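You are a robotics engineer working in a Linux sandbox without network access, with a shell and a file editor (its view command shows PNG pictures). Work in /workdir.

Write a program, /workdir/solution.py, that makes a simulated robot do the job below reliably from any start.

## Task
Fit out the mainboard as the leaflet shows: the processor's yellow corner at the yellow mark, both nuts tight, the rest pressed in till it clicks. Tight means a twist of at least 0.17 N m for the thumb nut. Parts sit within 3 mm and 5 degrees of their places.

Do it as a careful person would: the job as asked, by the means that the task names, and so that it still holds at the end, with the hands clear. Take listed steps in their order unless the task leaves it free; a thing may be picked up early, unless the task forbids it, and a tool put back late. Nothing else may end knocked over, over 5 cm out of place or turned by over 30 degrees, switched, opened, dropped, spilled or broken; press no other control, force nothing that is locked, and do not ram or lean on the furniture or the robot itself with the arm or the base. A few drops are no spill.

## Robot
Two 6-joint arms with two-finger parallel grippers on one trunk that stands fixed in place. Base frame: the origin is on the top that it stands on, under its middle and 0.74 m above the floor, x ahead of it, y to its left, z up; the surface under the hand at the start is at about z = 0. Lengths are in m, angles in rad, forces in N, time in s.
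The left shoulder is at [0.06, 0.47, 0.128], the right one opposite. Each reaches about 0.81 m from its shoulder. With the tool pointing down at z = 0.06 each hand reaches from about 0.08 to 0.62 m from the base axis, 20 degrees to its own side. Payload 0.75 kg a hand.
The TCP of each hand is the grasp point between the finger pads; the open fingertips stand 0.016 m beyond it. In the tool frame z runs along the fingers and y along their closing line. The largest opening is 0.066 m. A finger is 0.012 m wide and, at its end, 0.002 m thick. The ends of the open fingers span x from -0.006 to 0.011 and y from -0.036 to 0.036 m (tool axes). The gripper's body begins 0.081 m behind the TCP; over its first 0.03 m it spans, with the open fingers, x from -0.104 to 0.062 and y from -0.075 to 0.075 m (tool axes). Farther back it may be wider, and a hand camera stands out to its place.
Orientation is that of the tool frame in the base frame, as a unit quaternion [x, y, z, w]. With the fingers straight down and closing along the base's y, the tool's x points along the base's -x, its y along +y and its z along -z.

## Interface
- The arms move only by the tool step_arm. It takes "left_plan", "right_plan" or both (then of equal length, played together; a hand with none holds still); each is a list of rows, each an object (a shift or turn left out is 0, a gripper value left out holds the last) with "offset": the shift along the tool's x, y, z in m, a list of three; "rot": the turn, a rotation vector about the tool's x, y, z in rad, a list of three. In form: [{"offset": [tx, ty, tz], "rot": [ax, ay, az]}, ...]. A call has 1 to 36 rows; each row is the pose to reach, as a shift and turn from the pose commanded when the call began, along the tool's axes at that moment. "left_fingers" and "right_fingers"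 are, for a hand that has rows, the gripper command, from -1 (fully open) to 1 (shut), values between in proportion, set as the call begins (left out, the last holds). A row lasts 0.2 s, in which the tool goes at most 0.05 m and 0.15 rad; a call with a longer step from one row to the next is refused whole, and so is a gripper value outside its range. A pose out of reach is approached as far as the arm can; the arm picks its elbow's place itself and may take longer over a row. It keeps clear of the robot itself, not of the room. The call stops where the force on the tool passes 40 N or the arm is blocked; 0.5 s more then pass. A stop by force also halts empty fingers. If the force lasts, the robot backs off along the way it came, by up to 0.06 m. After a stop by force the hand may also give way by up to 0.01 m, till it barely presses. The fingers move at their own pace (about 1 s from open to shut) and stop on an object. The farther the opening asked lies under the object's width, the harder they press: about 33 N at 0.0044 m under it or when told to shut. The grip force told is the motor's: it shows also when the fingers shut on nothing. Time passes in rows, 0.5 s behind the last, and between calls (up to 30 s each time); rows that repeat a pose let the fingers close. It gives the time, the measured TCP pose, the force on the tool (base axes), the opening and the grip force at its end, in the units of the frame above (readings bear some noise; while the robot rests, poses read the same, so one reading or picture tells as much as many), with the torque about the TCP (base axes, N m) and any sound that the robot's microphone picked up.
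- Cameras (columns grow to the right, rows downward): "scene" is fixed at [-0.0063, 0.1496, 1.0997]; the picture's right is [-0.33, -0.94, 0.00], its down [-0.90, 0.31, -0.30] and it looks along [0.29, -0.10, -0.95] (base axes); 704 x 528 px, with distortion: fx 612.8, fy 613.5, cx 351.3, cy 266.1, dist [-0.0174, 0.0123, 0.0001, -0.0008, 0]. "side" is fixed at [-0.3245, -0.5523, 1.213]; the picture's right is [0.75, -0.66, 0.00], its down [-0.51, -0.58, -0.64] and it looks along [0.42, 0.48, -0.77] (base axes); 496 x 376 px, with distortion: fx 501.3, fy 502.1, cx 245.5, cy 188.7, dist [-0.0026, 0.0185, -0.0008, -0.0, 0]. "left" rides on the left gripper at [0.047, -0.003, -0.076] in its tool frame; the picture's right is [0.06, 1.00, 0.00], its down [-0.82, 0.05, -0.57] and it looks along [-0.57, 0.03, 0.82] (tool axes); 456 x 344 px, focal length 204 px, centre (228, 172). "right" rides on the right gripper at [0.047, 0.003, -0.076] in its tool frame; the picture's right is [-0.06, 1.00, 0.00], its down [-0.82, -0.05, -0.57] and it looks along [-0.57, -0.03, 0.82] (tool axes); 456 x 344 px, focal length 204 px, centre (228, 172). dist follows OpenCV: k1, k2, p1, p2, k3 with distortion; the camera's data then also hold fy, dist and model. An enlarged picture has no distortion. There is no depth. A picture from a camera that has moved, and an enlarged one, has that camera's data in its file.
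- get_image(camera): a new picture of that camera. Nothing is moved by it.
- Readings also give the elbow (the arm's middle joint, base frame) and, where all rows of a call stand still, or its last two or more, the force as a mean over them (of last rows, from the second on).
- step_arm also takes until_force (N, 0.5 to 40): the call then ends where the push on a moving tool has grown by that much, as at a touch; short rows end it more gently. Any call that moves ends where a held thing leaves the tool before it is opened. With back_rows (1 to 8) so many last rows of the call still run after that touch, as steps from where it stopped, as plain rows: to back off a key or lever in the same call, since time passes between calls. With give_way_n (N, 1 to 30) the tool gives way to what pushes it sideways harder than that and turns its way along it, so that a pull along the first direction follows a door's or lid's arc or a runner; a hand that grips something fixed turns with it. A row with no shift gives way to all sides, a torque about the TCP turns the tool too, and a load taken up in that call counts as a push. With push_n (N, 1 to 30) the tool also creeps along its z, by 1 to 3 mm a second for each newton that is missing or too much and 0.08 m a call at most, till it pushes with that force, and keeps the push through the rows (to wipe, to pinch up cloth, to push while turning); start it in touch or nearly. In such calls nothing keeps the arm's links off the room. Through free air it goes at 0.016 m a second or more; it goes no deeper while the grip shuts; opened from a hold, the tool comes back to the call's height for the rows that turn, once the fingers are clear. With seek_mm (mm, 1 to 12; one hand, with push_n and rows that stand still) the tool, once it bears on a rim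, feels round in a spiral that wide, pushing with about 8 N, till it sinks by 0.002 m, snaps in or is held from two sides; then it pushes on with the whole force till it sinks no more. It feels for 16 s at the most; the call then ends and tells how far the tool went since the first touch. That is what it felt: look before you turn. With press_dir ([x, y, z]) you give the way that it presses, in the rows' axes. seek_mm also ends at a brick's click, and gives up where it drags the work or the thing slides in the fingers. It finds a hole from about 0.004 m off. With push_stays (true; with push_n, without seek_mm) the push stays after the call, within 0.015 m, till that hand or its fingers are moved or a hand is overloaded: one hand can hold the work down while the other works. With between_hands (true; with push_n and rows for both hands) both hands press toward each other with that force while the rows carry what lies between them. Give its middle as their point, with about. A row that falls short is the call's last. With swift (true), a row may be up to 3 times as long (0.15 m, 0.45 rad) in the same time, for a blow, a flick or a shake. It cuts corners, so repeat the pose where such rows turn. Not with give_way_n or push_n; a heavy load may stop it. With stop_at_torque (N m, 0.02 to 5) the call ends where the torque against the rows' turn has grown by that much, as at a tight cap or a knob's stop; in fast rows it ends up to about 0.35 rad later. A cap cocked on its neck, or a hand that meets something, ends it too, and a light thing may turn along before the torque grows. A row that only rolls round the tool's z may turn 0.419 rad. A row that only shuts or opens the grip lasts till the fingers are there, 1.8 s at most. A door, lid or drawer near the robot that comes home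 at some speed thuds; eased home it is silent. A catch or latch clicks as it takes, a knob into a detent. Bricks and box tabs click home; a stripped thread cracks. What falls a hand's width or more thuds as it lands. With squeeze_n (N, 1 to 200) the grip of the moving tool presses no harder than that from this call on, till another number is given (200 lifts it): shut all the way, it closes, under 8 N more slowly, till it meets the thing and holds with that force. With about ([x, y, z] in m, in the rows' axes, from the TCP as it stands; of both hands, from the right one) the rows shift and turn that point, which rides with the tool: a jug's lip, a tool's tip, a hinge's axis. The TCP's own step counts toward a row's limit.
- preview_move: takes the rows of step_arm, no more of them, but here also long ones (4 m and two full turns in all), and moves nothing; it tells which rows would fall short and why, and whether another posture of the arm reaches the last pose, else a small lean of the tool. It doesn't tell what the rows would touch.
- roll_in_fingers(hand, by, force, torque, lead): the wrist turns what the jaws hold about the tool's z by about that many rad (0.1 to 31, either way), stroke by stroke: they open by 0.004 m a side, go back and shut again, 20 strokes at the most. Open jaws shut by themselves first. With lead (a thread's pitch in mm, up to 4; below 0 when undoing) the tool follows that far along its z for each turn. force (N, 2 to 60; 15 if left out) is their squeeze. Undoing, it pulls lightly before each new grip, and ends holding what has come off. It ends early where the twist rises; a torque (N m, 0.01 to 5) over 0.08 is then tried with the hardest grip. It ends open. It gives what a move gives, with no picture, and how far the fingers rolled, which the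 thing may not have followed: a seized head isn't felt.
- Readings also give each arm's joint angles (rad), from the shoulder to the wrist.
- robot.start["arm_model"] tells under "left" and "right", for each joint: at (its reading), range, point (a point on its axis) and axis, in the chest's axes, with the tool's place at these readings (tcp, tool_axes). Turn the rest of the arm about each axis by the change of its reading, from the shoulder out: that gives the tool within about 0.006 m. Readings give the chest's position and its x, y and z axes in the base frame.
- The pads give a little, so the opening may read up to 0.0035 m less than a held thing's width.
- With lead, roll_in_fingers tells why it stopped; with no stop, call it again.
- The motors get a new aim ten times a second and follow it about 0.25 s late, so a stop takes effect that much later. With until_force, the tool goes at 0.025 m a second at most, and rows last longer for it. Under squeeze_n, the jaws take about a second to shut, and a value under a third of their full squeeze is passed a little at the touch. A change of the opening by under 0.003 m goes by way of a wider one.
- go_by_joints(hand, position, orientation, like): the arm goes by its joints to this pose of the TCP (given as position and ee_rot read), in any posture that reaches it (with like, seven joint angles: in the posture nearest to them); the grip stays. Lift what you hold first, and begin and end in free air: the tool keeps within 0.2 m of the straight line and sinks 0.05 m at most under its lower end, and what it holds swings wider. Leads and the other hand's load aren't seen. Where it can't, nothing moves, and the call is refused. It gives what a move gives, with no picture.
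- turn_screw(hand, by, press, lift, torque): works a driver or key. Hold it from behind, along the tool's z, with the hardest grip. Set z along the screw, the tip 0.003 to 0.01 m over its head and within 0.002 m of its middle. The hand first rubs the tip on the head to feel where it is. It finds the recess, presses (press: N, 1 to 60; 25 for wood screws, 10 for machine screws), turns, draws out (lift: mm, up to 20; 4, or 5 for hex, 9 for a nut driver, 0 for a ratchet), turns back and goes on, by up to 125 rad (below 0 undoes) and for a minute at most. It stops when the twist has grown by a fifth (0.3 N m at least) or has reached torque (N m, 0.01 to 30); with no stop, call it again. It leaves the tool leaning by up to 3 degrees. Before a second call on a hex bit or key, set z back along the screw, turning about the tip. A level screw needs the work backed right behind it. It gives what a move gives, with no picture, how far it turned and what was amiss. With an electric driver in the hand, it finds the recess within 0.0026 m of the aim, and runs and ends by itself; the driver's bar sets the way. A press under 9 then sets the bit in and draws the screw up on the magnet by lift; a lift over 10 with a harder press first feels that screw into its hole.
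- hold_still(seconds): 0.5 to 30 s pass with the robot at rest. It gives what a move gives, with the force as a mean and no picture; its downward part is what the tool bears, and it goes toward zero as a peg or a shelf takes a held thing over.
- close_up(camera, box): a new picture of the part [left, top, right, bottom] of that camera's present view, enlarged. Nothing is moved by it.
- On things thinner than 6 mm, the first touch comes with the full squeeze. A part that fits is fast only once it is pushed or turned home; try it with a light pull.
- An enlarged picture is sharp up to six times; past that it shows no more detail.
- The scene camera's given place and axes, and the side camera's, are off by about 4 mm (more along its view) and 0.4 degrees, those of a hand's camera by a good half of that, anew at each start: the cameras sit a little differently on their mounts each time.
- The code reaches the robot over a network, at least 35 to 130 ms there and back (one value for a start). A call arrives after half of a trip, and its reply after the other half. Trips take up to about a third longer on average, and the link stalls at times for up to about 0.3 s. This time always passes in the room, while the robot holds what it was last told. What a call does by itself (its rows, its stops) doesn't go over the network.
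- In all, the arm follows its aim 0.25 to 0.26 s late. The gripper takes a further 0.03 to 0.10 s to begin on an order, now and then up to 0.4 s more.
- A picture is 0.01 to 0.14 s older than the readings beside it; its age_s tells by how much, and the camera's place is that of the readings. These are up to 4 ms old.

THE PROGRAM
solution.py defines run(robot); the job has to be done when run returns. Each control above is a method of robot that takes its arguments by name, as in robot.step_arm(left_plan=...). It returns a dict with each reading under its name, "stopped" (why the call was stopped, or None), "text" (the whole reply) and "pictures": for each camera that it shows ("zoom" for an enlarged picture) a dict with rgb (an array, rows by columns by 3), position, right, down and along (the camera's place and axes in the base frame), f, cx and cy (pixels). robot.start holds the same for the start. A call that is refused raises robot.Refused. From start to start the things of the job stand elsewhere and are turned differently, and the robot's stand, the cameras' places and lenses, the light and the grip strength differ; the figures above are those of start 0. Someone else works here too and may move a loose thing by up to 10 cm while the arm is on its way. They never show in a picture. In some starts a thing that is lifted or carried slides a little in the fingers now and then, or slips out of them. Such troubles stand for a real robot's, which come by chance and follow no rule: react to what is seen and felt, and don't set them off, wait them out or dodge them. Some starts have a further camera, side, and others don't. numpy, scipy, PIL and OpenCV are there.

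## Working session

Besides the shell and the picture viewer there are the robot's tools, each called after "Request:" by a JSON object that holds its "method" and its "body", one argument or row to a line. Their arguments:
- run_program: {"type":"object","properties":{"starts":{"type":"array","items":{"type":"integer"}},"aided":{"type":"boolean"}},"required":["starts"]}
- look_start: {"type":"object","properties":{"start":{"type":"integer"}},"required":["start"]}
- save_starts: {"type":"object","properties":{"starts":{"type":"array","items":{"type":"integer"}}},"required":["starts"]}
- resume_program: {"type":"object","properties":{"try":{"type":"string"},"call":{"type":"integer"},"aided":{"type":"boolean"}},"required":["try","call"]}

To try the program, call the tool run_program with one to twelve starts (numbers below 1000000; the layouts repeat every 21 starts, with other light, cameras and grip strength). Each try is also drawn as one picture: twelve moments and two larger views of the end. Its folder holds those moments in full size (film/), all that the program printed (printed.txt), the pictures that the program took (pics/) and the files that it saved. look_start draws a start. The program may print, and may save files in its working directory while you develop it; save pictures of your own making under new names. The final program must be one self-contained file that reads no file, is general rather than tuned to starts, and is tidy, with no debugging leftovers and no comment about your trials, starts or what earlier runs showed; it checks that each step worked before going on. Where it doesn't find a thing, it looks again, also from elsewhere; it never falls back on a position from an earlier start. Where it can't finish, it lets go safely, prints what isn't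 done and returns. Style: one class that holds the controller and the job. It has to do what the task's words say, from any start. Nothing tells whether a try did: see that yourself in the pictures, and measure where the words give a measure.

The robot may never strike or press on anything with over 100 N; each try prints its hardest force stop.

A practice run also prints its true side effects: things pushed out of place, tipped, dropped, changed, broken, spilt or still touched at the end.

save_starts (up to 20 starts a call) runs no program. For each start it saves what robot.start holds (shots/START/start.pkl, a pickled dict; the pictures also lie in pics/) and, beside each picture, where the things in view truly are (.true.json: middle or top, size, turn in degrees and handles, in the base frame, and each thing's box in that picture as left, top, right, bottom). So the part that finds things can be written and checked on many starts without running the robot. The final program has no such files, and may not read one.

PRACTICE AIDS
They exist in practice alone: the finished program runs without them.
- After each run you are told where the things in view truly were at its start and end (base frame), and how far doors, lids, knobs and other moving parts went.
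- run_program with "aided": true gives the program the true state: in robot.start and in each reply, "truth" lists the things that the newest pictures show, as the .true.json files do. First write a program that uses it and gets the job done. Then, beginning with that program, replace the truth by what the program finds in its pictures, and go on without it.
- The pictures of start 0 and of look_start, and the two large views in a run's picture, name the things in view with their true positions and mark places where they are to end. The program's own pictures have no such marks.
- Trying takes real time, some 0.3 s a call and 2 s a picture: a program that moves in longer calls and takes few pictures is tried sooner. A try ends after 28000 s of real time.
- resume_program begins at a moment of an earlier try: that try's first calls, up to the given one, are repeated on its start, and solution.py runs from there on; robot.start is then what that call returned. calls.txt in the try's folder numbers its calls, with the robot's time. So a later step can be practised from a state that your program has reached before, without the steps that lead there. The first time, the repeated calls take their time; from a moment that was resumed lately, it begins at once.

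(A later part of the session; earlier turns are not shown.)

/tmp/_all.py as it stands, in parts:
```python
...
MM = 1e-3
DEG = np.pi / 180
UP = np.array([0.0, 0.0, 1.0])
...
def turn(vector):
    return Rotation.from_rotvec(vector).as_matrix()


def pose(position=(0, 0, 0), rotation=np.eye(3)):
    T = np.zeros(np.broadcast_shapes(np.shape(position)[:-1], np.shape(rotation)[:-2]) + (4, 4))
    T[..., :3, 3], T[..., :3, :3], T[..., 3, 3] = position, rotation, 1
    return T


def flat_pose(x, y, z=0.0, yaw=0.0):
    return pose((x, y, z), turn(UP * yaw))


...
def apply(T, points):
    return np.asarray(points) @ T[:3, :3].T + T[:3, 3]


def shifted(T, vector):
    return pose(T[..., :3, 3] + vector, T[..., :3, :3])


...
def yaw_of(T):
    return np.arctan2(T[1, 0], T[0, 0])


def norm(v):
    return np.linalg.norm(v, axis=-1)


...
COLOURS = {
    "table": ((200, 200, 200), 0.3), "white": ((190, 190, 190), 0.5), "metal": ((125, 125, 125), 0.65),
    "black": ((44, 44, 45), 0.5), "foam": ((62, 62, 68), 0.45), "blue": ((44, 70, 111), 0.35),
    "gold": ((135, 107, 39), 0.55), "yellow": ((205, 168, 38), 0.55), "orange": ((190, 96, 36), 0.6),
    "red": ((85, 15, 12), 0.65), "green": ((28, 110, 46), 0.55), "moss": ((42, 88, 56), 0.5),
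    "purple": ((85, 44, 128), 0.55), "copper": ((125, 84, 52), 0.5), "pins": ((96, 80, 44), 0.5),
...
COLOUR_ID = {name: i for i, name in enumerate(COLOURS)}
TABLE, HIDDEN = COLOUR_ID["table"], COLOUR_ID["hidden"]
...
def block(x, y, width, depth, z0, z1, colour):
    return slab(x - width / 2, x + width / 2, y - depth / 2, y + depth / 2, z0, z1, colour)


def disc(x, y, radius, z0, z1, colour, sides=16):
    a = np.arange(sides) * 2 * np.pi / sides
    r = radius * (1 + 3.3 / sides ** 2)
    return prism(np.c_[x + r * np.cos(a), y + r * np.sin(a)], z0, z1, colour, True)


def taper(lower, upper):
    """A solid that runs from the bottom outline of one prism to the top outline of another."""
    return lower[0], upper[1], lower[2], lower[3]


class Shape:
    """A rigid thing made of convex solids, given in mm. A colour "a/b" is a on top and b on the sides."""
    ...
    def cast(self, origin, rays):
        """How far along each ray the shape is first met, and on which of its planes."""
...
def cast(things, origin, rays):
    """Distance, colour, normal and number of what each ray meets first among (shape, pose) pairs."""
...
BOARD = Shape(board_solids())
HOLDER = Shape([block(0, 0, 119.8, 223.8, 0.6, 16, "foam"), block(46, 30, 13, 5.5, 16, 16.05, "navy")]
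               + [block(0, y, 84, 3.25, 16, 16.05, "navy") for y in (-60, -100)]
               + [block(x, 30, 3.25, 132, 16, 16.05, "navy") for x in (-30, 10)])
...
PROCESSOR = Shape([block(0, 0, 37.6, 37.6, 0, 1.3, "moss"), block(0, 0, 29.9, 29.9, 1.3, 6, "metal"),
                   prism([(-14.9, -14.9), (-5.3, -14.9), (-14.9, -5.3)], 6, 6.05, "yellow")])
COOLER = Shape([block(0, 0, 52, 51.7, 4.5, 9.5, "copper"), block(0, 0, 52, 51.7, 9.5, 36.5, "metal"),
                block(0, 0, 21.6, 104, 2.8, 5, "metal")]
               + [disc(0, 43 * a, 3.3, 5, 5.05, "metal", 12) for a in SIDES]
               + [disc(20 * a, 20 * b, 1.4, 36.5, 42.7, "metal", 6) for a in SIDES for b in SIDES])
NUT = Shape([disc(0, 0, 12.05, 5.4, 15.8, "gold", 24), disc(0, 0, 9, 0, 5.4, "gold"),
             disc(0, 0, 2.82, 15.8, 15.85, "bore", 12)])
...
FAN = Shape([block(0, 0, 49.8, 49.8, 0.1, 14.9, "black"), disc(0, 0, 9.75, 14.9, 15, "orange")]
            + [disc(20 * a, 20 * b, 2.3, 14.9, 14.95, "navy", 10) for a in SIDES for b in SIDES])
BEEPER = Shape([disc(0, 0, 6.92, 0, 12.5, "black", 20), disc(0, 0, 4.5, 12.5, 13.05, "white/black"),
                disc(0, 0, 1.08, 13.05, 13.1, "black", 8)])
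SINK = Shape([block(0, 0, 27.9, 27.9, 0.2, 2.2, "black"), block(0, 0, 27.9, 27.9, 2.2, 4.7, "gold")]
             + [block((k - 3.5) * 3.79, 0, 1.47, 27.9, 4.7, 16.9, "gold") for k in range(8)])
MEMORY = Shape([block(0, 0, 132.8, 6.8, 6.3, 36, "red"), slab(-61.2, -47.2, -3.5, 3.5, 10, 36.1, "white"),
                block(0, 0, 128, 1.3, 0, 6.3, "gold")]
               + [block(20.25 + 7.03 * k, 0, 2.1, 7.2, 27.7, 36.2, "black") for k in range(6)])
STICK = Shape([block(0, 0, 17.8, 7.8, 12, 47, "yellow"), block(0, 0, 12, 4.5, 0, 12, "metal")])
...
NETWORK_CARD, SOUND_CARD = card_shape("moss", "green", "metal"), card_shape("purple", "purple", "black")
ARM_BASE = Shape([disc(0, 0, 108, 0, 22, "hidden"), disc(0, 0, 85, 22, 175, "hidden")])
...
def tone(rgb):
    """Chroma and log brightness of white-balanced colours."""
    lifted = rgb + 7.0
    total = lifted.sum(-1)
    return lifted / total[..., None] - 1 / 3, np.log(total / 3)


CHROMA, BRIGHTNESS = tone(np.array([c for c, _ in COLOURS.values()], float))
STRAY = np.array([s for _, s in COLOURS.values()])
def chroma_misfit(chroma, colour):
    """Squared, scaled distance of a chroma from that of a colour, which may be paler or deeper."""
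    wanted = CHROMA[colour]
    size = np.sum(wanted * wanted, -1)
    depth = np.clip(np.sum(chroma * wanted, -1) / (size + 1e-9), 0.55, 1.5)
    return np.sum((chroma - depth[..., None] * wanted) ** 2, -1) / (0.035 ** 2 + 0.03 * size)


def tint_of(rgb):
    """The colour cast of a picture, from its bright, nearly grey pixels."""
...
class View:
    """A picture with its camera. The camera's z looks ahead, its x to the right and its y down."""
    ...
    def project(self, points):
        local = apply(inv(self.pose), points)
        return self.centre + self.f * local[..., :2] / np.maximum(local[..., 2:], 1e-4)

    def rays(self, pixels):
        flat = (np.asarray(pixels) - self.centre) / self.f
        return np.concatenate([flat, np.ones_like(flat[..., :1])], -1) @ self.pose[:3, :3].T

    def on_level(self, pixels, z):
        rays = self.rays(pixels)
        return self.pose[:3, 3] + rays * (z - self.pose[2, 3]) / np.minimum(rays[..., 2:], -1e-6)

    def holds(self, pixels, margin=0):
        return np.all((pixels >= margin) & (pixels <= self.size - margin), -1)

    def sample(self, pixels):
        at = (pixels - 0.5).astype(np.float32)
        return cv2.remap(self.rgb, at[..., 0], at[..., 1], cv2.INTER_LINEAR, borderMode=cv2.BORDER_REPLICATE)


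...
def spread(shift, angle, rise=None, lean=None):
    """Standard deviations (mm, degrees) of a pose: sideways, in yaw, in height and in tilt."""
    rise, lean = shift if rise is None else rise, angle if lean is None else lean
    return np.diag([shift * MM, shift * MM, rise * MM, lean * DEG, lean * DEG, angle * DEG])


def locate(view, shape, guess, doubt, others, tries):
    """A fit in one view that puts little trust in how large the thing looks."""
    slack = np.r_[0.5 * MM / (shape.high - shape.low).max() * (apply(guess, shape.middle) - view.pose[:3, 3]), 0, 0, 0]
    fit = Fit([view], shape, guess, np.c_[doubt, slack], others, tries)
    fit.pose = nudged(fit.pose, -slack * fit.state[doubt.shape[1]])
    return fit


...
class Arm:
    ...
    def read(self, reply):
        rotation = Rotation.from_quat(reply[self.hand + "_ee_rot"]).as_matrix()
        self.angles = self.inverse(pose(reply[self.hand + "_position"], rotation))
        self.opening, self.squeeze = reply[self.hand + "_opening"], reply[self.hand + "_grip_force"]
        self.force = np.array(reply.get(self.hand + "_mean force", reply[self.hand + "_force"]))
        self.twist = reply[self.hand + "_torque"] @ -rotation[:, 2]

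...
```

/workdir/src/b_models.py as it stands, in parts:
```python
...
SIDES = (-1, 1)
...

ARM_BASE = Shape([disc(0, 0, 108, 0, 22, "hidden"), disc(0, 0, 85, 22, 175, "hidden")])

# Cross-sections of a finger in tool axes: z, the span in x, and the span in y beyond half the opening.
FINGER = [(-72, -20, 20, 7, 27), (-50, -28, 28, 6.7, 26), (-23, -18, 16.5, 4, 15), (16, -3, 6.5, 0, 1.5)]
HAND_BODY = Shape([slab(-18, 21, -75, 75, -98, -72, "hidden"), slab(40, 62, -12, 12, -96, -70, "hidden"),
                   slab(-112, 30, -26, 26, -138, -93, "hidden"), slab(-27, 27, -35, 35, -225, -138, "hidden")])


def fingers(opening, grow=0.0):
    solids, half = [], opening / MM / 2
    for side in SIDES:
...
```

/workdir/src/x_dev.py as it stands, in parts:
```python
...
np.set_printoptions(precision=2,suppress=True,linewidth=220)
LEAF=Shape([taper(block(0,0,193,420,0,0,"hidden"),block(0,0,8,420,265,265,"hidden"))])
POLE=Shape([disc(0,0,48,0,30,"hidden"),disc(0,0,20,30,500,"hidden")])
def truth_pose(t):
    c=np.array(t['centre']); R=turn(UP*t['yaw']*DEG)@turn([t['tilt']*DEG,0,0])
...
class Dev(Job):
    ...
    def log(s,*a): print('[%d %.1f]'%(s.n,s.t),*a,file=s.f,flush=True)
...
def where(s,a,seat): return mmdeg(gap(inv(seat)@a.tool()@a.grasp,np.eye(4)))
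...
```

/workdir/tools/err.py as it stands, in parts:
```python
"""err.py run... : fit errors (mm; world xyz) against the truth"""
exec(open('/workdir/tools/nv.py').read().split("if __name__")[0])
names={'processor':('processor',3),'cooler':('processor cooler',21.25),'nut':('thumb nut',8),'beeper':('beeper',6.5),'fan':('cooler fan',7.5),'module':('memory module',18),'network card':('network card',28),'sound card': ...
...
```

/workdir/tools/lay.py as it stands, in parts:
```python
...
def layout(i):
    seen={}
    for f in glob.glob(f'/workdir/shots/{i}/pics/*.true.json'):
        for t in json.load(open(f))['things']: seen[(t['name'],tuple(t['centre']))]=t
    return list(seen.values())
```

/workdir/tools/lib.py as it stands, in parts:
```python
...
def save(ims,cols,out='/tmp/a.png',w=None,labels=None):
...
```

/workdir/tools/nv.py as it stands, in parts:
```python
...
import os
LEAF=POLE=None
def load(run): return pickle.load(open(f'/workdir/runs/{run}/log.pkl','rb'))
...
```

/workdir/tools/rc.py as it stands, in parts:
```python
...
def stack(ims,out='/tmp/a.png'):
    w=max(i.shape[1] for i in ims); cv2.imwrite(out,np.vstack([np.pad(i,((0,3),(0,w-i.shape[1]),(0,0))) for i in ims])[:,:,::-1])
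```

View /tmp/a.png

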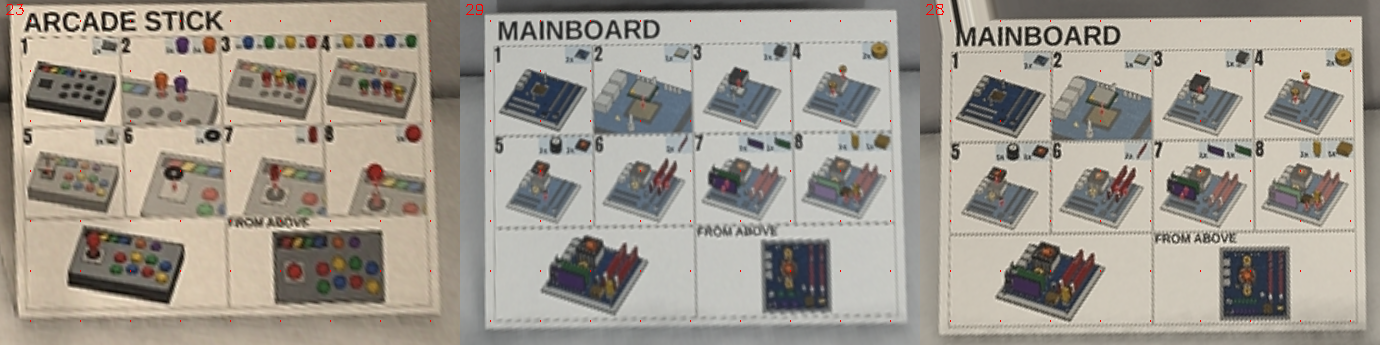

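```bash
cd /workdir
python3 - <<'E'
s=open('src/b_models.py').read()
s=s.replace('''ARM_BASE = Shape([disc(0, 0, 108, 0, 22, "hidden"), disc(0, 0, 85, 22, 175, "hidden")])
''','''ARM_BASE = Shape([disc(0, 0, 108, 0, 22, "hidden"), disc(0, 0, 85, 22, 175, "hidden")])
POLE = Shape([disc(0, 0, 48, 0, 30, "hidden"), disc(0, 0, 20, 30, 500, "hidden")])
LEAFLET = Shape([taper(block(0, 0, 193, 420, 0, 0, "hidden"), block(42, 0, 8, 420, 270, 270, "hidden"))])

# Places on a leaflet's face (sideways and up the sheet) that are printed on, and that are blank.
PRINTED = ([(100 * a + u, 42 + w) for a in SIDES for u, w in ((0, 0), (22, 0), (-22, 0), (0, 20), (0, -18))]
           + [(u, w) for u in (-150, -50, 50, 150) for w in (125, 215)])
BLANK = ([(a * u, w) for a in SIDES for u in (25, 175) for w in (15, 42, 65)]
         + [(a * 205, w) for a in SIDES for w in (42, 125, 215)] + [(u, 285) for u in (-60, -120, -180)])
''')
open('src/b_models.py','w').write(s)
s=open('src/x_dev.py').read()
s=s.replace('''LEAF=Shape([taper(block(0,0,193,420,0,0,"hidden"),block(0,0,8,420,265,265,"hidden"))])
POLE=Shape([disc(0,0,48,0,30,"hidden"),disc(0,0,20,30,500,"hidden")])
''','LEAF=LEAFLET\n')
open('src/x_dev.py','w').write(s)
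s=open('tools/nv.py').read().replace("LEAF=POLE=None","LEAF=LEAFLET"); open('tools/nv.py','w').write(s)
E
cat > src/c_whole.py <<'E'


def hue_match(view, shape, T, others):
    """How well the picture has the shape's hues where the shape should show; each hue counts by the root of its area."""
    corners = np.clip(view.project(apply(T, shape.corners)), 0, view.size)
    pixels = np.stack(np.meshgrid(*np.linspace(corners.min(0), corners.max(0), 40).T), -1)
    _, colour, _, number = cast([(shape, T), *others], view.pose[:3, 3], view.rays(pixels.reshape(-1, 2)))
    chroma, colour = tone(view.sample(pixels).reshape(-1, 3)[number == 0])[0], colour[number == 0]
    counts = np.bincount(colour, minlength=len(COLOURS))
    weight = (0.25 + np.minimum(norm(CHROMA) / 0.1, 1))[colour] / np.sqrt(counts[colour])
    return weight @ np.exp(-0.25 * chroma_misfit(chroma, colour)) / (weight.sum() + 1e-9)


class Chart:
    """The table as one camera shows it, drawn from above, with how well each cell suits each colour.

    The first view is the camera's whole picture, and the others are enlarged parts of it.
    """

    AREA, LEVEL, CELL = np.array([(0.0, -0.3), (0.68, 0.6)]), 12 * MM, 2 * MM

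    def __init__(self, views):
        self.views, self.eye = views, views[0].pose[:3, 3]
        points = self.grid(self.CELL / 2)
        pixels = views[0].project(points)
        whole, seen = views[0].sample(pixels), views[0].holds(pixels)
        rgb, best = whole.copy(), np.zeros(seen.shape)
        for view in views[1:]:
            pixels = view.project(points)
            margin = np.minimum(pixels, view.size - pixels).min(-1)
            if (margin > best).any():
                tile = view.sample(pixels)[margin > best]
                rgb[margin > best] = tile * np.median((whole[margin > best] + 1) / (tile + 1))
                best = np.maximum(best, margin)
        pixels = rgb[seen][::5]
        rgb *= 200 / np.median(pixels[pixels.sum(1) > np.median(pixels.sum(1))], 0)
        chroma, bright = tone(rgb)
        busy = cv2.GaussianBlur(abs(bright - cv2.GaussianBlur(bright, None, 2)), None, 2)
        plain = np.exp(-0.5 * chroma_misfit(chroma, TABLE) - (busy / 0.05) ** 2) * (bright > np.log(90))
        coarse = functools.partial(cv2.resize, dsize=None, fx=0.5, fy=0.5, interpolation=cv2.INTER_AREA)
        self.suits = [coarse(np.float32(np.exp(-0.5 * (chroma_misfit(chroma, c) + ((bright - BRIGHTNESS[c]) / STRAY[c]) ** 2))
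                                        * (1 - plain) * seen)) for c in range(HIDDEN)]
        self.covered = coarse(np.float32((1 - plain) * seen))
        self.points = self.grid(self.CELL)
        self.middle = self.points[coarse(np.float32(seen)) > 0].mean(0)

    @classmethod
    def grid(cls, step):
        axes = [np.arange(low + step / 2, high, step) for low, high in cls.AREA.T]
        return np.stack(np.meshgrid(*axes, cls.LEVEL, indexing="ij"), -1)[:, :, 0]

    def view_of(self, shape, T):
        """The enlarged view that shows a thing best."""
        corners = apply(T, shape.corners)
        return max(self.views[1:] or self.views,
                   key=lambda view: np.minimum(view.project(corners), view.size - view.project(corners)).min())

    def hidden_by(self, things):
        """The cells that show one of these (shape, pose) pairs."""
        mask = np.zeros(self.covered.shape, np.uint8)
        for shape, T in things:
            for low, high, _, _ in shape.solids:
                corners = self.views[0].on_level(self.views[0].project(apply(T, np.vstack([low, high]) * MM)), self.LEVEL)
                cells = np.clip((corners[:, 1::-1] - self.AREA[0, ::-1]) / self.CELL, -9999, 9999).astype(np.int32)
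                cv2.fillConvexPoly(mask, cv2.convexHull(cells), 1)
        return mask > 0

    def candidates(self, shape, poses, count, barred):
        """The places that look most like the shape in one of these poses about the origin, each as (likeness, pose)."""
        likeness = []
        for T in poses:
            T = shifted(T, self.middle * (1, 1, 0))
            corners = self.views[0].on_level(self.views[0].project(apply(T, shape.corners)), self.LEVEL)
            half = int(abs(corners - self.middle).max() / self.CELL) + 4
            cells = np.stack(np.meshgrid(*[np.arange(-half, half + 1)] * 2, 0, indexing="ij"), -1) * self.CELL
            _, colour, _, number = cast([(shape, T)], self.eye, cells.reshape(-1, 3) + self.middle - self.eye)
            colour, inside = colour.reshape(cells.shape[:2]), number.reshape(cells.shape[:2]) == 0
            ring = (cv2.dilate(np.uint8(inside), np.ones((7, 7))) > cv2.dilate(np.uint8(inside), np.ones((3, 3))))
            areas = np.bincount(colour[inside], minlength=len(COLOURS))
            weight = np.sqrt(areas) * (areas > 0.02 * areas.sum()) * (0.5 + np.minimum(norm(CHROMA) / 0.1, 1))
            likeness.append(sum(cv2.filter2D(self.suits[c], -1, weight[c] / weight.sum()
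                                             * ((colour == c) / areas[c] - 0.6 * ring / ring.sum()))
                                for c in np.flatnonzero(weight)))
        best, which, found = np.where(barred, -1, np.max(likeness, 0)), np.argmax(likeness, 0), []
        for _ in range(count):
            cell = np.unravel_index(best.argmax(), best.shape)
            found.append((best[cell], shifted(poses[which[cell]], self.points[cell] * (1, 1, 0))))
            best[norm(self.points - self.points[cell]) < 0.35 * norm(shape.high - shape.low)] = -1
        return found

    def leaflets(self):
        """The poses of the leaflets that stand at the far side of the table."""
        view = self.views[0]
        bright = cv2.GaussianBlur(view.rgb.min(2), None, 2)
        places = np.array([(-96.5 + 0.454 * w, u, 0.891 * w) for u, w in PRINTED + BLANK]) * MM
        feet = np.stack(np.meshgrid(np.arange(0.45, 0.8, 0.005), np.arange(-0.6, 0.5, 0.005), 0), -1).reshape(-1, 3)
        yaws, scores = np.arange(-20, 21, 2) * DEG, []
        for yaw in yaws:
            pixels = view.project(feet[:, None] + places @ turn(UP * yaw).T)
            at = np.float32(pixels - 0.5)
            values, inside = cv2.remap(bright, at[..., 0], at[..., 1], cv2.INTER_LINEAR), view.holds(pixels)
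            paper = np.sum(values * inside * (np.arange(len(places)) >= len(PRINTED)), 1, keepdims=True) \
                / (inside[:, len(PRINTED):].sum(1, keepdims=True) + 1e-9) + 1
            printed, blank = np.split(values / paper, [len(PRINTED)], 1)
            marks = np.c_[np.clip((0.9 - printed) / 0.3, -1, 1), np.clip(1 - abs(blank - 1) / 0.15, -1, 1)]
            scores.append(np.minimum(*(part.mean(1) for part in np.split(marks * inside, [len(PRINTED)], 1))))
        best, which, found = np.max(scores, 0), np.argmax(scores, 0), []
        while best.max() > 0.3 and len(found) < 2:
            k = best.argmax()
            found.append(flat_pose(*feet[k], yaws[which[k]]))
            print('leaf', best.max())
            best[abs(feet[:, 1] - feet[k, 1]) < 0.42] = 0
        return found
E
cat > /tmp/d0.py <<'E'
exec(open('/workdir/tools/lib.py').read())
sys.path.insert(0,'/workdir/tools'); from lay import layout
STARTS=(21,23,25,27,28,29,30,31,34,35,36,40)
def chart(i):
    D=pickle.load(open(f'/workdir/runs/036_start{i}/tiles.pkl','rb')); t=tint_of(D['start']['pictures']['scene']['rgb'])
    return Chart([View(p,t) for p in D['scene']]),D
E
cat > /tmp/v.py <<'E'
exec(open('/tmp/d0.py').read())
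ims=[];lab=[]
for i in STARTS:
    t=time.time(); C,D=chart(i); t1=time.time(); L=C.leaflets(); t2=time.time()
    print(i,[(T[:2,3],'%.0f'%(yaw_of(T)/DEG)) for T in L],'%.1f %.1f'%(t1-t,t2-t1))
    if i in(21,27,29,34):
        im=np.stack([C.suits[COLOUR_ID[c]] for c in('gold','moss','metal')],-1); ims.append((255*im[::-1,::-1]).astype(np.uint8)); lab.append(i)
        im=np.stack([C.suits[COLOUR_ID['purple']],C.covered*.5+.3*C.hidden_by([(LEAFLET,T) for T in L]),C.suits[COLOUR_ID['black']]],-1); ims.append((255*im[::-1,::-1]).astype(np.uint8)); lab.append(i)
save(ims,4,w=450,labels=lab)
E
OMP_NUM_THREADS=1 python3 /tmp/v.py 2>&1 | tr '\n' ' ' | sed 's/array//g; s/\(0\.[0-9][0-9]\)[0-9]*/\1/g'
```

```text
leaf 0.84 leaf 0.66 21 [(([0.58, 0.24]), '-4'), (([ 0.58, -0.43]), '4')] 1.4 1.1 leaf 0.84 leaf 0.70 23 [(([0.64, 0.18]), '0'), (([ 0.65, -0.44]), '0')] 1.1 1.0 leaf 0.82 leaf 0.70 25 [(([0.64, 0.08]), '-2'), (([ 0.65, -0.45]), '0')] 1.1 1.0 27 [] 1.6 1.0 leaf 0.89 28 [(([0.63, 0.13]), '-2')] 1.4 1.0 leaf 0.91 29 [(([0.64, 0.17]), '2')] 1.4 1.2 leaf 0.77 leaf 0.47 30 [(([0.58, 0.2 ]), '-4'), (([ 0.57, -0.4 ]), '-6')] 1.2 1.0 leaf 0.90 31 [(([0.64, 0.18]), '-2')] 1.2 1.0 leaf 0.85 leaf 0.55 34 [(([0.64, 0.12]), '4'), (([ 0.64, -0.44]), '0')] 1.4 1.1 leaf 0.89 leaf 0.48 35 [(([0.65, 0.18]), '-2'), (([ 0.63, -0.44]), '-2')] 1.3 1.1 leaf 0.72 leaf 0.43 36 [(([0.62, 0.19]), '2'), (([ 0.62, -0.25]), '12')] 1.4 1.3 leaf 0.73 leaf 0.47 40 [(([0.64, 0.17]), '-2'), (([ 0.63, -0.44]), '0')] 1.5 1.0 
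```

View /tmp/a.png

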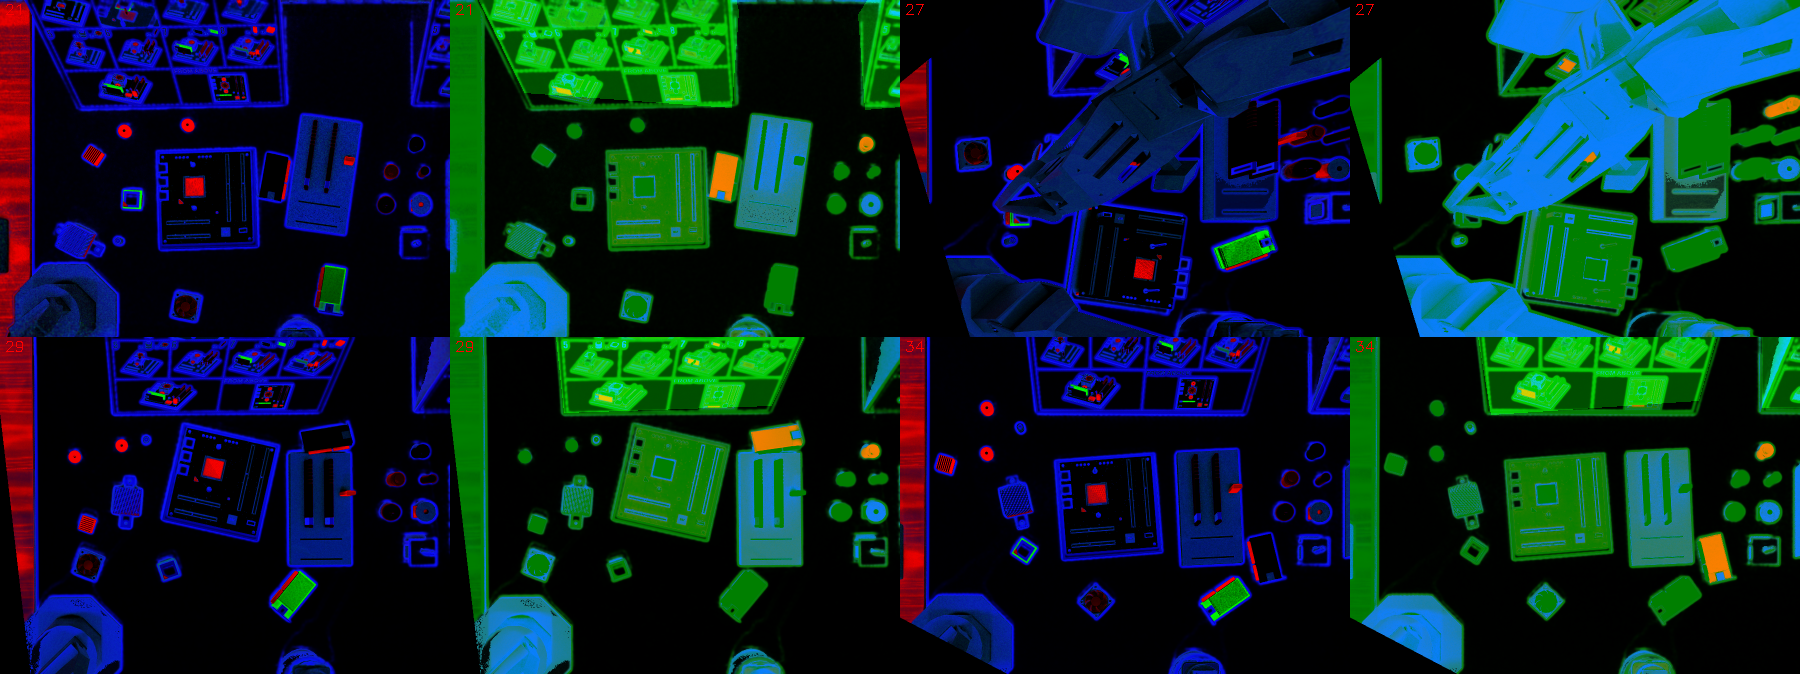

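```bash
cd /workdir; python3 - <<'E'
s=open('src/c_whole.py').read()
a=s.index("        best, which, found = np.max(scores, 0)")
s=s[:a]+'''        scores, found = np.array(scores), []
        while scores.max() > 0.3 and len(found) < 2:
            near = abs(feet[:, 1] - feet[scores.max(0).argmax(), 1])
            weight = np.maximum(scores - scores.max() + 0.12, 0) * (near < 0.03)
            found.append(flat_pose(*weight.sum(0) @ feet / weight.sum(), weight.sum(1) @ yaws / weight.sum()))
            scores[:, near < 0.42] = 0
        return found
'''
s=s.replace("(-96.5 + 0.454 * w, u, 0.891 * w)","(-88 + 0.454 * w, u, 0.891 * w)")
open('src/c_whole.py','w').write(s)
E
cat >> /tmp/d0.py <<'E'
NM={'processor':PROCESSOR,'processor cooler':COOLER,'thumb nut':NUT,'beeper':BEEPER,'cooler fan':FAN,'memory module':MEMORY,'network card':NETWORK_CARD,'sound card':SOUND_CARD,'chip heat sink':SINK,'boot stick':STICK,'mainboard test rig':BOARD}
def truths(i,shape): return [t for t in layout(i%21) if NM.get(t['name']) is shape]
def spun(T,turns): return [flat_pose(0,0,0,a)@T for a in np.arange(0,2*np.pi/turns-1e-6,np.pi/12)]
E
cat > /tmp/v.py <<'E'
exec(open('/tmp/d0.py').read())
FULL=Shape(HOLDER.solids+[block(x,30,6.8,132.8,16,46,'red') for x in(-30,10)])
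for i in map(int,sys.argv[1:]):
    t0=time.time(); C,D=chart(i); L=C.leaflets(); fx=[(LEAFLET,T) for T in L]+[(POLE,np.eye(4)),(ARM_BASE,flat_pose(.06,.47))]; barred=C.hidden_by(fx); out=['%d leaf %s %.0f'%(i,np.round(L[0][:2,3],3),yaw_of(L[0])/DEG) if L else str(i)]
    flat=[pose((0,0,.006),turn(X*a*np.pi/2))@pose((0,0,-.025)) for a in SIDES]
    for name,shape,poses in [('board',BOARD,spun(np.eye(4),1)),('holder',FULL,spun(np.eye(4),1)),('cpu',PROCESSOR,spun(pose((0,0,.014)),1)),('cool',COOLER,spun(pose((0,0,-.0028)),2)),('nut',NUT,spun(np.eye(4),24)),('beep',BEEPER,spun(np.eye(4),24)),('fan',FAN,spun(np.eye(4),4)),('sink',SINK,spun(np.eye(4),2)),('net',NETWORK_CARD,spun(flat[0],1)+spun(flat[1],1)),('snd',SOUND_CARD,spun(flat[0],1)+spun(flat[1],1))]:
        res=[]
        for like,T in C.candidates(shape,poses,4 if shape not in(BOARD,FULL) else 1,barred):
            v=C.view_of(shape,T) if shape not in(BOARD,FULL) else C.views[0]
            f=locate(v,shape,T,spread(4,6,.4,.1) if 'n' not in name or name in('nut','fan','sink') else spread(4,6,4,8),fx,400); h=hue_match(v,shape,f.pose,fx)
            tr=truths(i,shape); c=apply(f.pose,shape.middle); d=min([norm(c[:2]-t['centre'][:2]) for t in tr] or [0])
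            res.append((d<.03,like,f.score,h,d*1e3,f.pose))
        if shape in(BOARD,FULL): fx.append((shape,res[0][5])); 
        g=[r for r in res if r[0]][:2 if shape is NUT else 1]; b=max([r for r in res if not r[0]] or [(0,0,0,0,0)],key=lambda r:r[1]*r[2]*r[3])
        out.append(name+' '+' '.join('%.0f/%.0f/%.0f'%tuple(np.array(r[1:4])*100) for r in g)+(' |%.0f/%.0f/%.0f'%tuple(np.array(b[1:4])*100) if b[1] else ''))
    print('; '.join(out),'%.0fs'%(time.time()-t0),flush=True)
E
export OMP_NUM_THREADS=1; (python3 /tmp/v.py 21 23 25 27 28 29 > /tmp/o1 2>&1 & python3 /tmp/v.py 30 31 34 35 36 40 > /tmp/o2 2>&1; wait); cat /tmp/o1 /tmp/o2
```

```text
21 leaf [0.57 0.24] -3; board 75/68/90; holder 44/77/86; cpu 56/68/87 |25/26/70; cool 50/26/70 |36/16/78; nut 88/94/98 86/95/96 |57/0/0; beep 52/94/97 |44/14/90; fan 47/50/69 |39/3/84; sink  |63/27/75; net 41/81/93 |16/28/63; snd 72/89/96 |33/35/63 8s
23 leaf [0.63 0.18] -0; board 70/65/93; holder 58/73/82; cpu 48/96/87 |26/6/76; cool 37/85/89 |40/20/92; nut 87/97/98 87/96/98 |52/0/0; beep 48/94/88 |42/14/98; fan 47/54/68 |38/4/82; sink  |65/26/70; net 59/92/96 |29/37/70; snd 54/84/96 |26/37/66 8s
25 leaf [0.62 0.08] 0; board 71/58/91; holder 44/66/75; cpu 53/82/89 |24/15/59; cool 42/65/89 |25/39/87; nut 89/93/98 84/95/98 |56/0/0; beep 59/94/98 |54/16/97; fan 53/67/73 |38/4/83; sink 56/90/89 |62/28/75; net 28/0/0 |17/10/44; snd 82/86/96 |42/37/75 9s
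27; board 53/55/86; holder 58/29/88; cpu 45/56/84 |36/14/67; cool  |29/24/73; nut 62/55/89 |42/16/53; beep 54/99/98 |53/43/99; fan 64/72/79 |34/16/55; sink  |46/12/66; net 64/68/95 |30/29/88; snd  |20/25/53 9s
28 leaf [0.62 0.12] -3; board 79/69/94; holder 63/80/87; cpu 53/77/90 |34/8/49; cool 43/76/78 |37/12/79; nut 88/95/99 87/95/98 |51/0/0; beep 59/99/97 |49/13/93; fan 55/64/76 |23/73/77; sink 58/60/89 |62/21/71; net 84/95/97 |40/38/69; snd 71/91/97 |39/32/65 9s
29 leaf [0.63 0.17] 2; board 75/69/89; holder 69/82/88; cpu  |25/23/69; cool 49/31/79 |39/20/78; nut 85/83/97 82/82/97 |56/0/0; beep 60/99/100 |46/16/99; fan 48/41/75 |21/17/48; sink 62/52/91 |60/16/69; net 65/70/96 |36/32/74; snd 62/58/92 |29/24/71 8s
30 leaf [0.57 0.2 ] -4; board 75/61/92; holder 45/64/87; cpu 43/64/82 |25/14/68; cool 49/22/68 |35/15/77; nut 90/87/98 87/93/98 |56/0/0; beep 56/94/99 |39/25/99; fan 55/62/77 |38/4/84; sink 69/74/93 |64/19/71; net 34/66/92 |19/36/72; snd 29/39/82 |16/6/42 9s
31 leaf [0.63 0.18] -2; board 68/72/90; holder 50/67/88; cpu 53/58/85 |26/15/70; cool 55/35/84 |35/38/90; nut 89/84/98 88/88/99 |55/0/0; beep 60/93/96 |46/31/77; fan 50/58/72 |40/4/84; sink 63/75/94 |65/26/77; net  |18/3/27; snd 44/67/95 |24/36/71 9s
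34 leaf [0.63 0.12] 0; board 63/65/93; holder 60/84/86; cpu 50/97/89 |32/8/61; cool 39/22/63 |32/14/84; nut 87/95/98 85/98/99 |46/2/92; beep 52/95/92 |46/13/85; fan 51/64/79 |40/5/83; sink  |64/20/69; net 73/86/96 |29/35/63; snd 84/83/96 |41/38/75 9s
35 leaf [0.64 0.18] -3; board 71/66/91; holder 51/72/85; cpu 53/70/91 |24/23/84; cool 42/21/67 |33/25/76; nut 87/94/98 83/90/97 |57/0/0; beep 53/95/92 |43/40/74; fan 52/69/74 |26/73/98; sink 60/72/82 |70/25/76; net 76/79/94 |36/34/64; snd 57/86/97 |31/34/70 8s
36 leaf [0.61 0.19] 2; board 69/70/94; holder 64/76/81; cpu 50/96/90 |26/14/69; cool 44/77/89 |32/14/62; nut 88/87/99 88/94/99 |54/0/0; beep 61/99/99 |47/18/95; fan 55/66/77 |28/12/83; sink  |60/18/72; net 80/86/97 |33/38/63; snd 68/83/98 |39/25/70 9s
40 leaf [0.63 0.17] -1; board 66/70/94; holder 65/83/85; cpu 52/96/91 |25/16/72; cool 35/53/74 |36/8/92; nut 89/94/98 85/94/99 |46/0/0; beep 57/97/95 |47/14/99; fan 54/57/73 |38/4/81; sink  |63/21/69; net 62/86/96 |28/33/67; snd 58/65/95 |25/28/68 9s
```

```bash
cd /workdir; wc -l src/*.py; ls tools; ls runs | tail -20
```

```text
  186 src/a_geometry.py
   94 src/b_models.py
  207 src/c_vision.py
  113 src/c_whole.py
  125 src/d_arm.py
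   81 src/e_parts.py
  140 src/f_motion.py
  115 src/g_seeing.py
  265 src/h_handling.py
   69 src/i_nuts.py
   77 src/x_dev.py
 1472 total
__pycache__
base0.py
build.py
err.py
fix.pkl
kin0.py
lay.py
lg.sh
lib.py
mock.py
mont.py
nv.py
parts.py
plot.py
pm.py
rc.py
rect.py
sh.py
034_start1
034_start3
034_start5
034_start7
035_start1
035_start12
035_start4
035_start7
036_start21
036_start23
036_start25
036_start27
036_start28
036_start29
036_start30
036_start31
036_start34
036_start35
036_start36
036_start40
```

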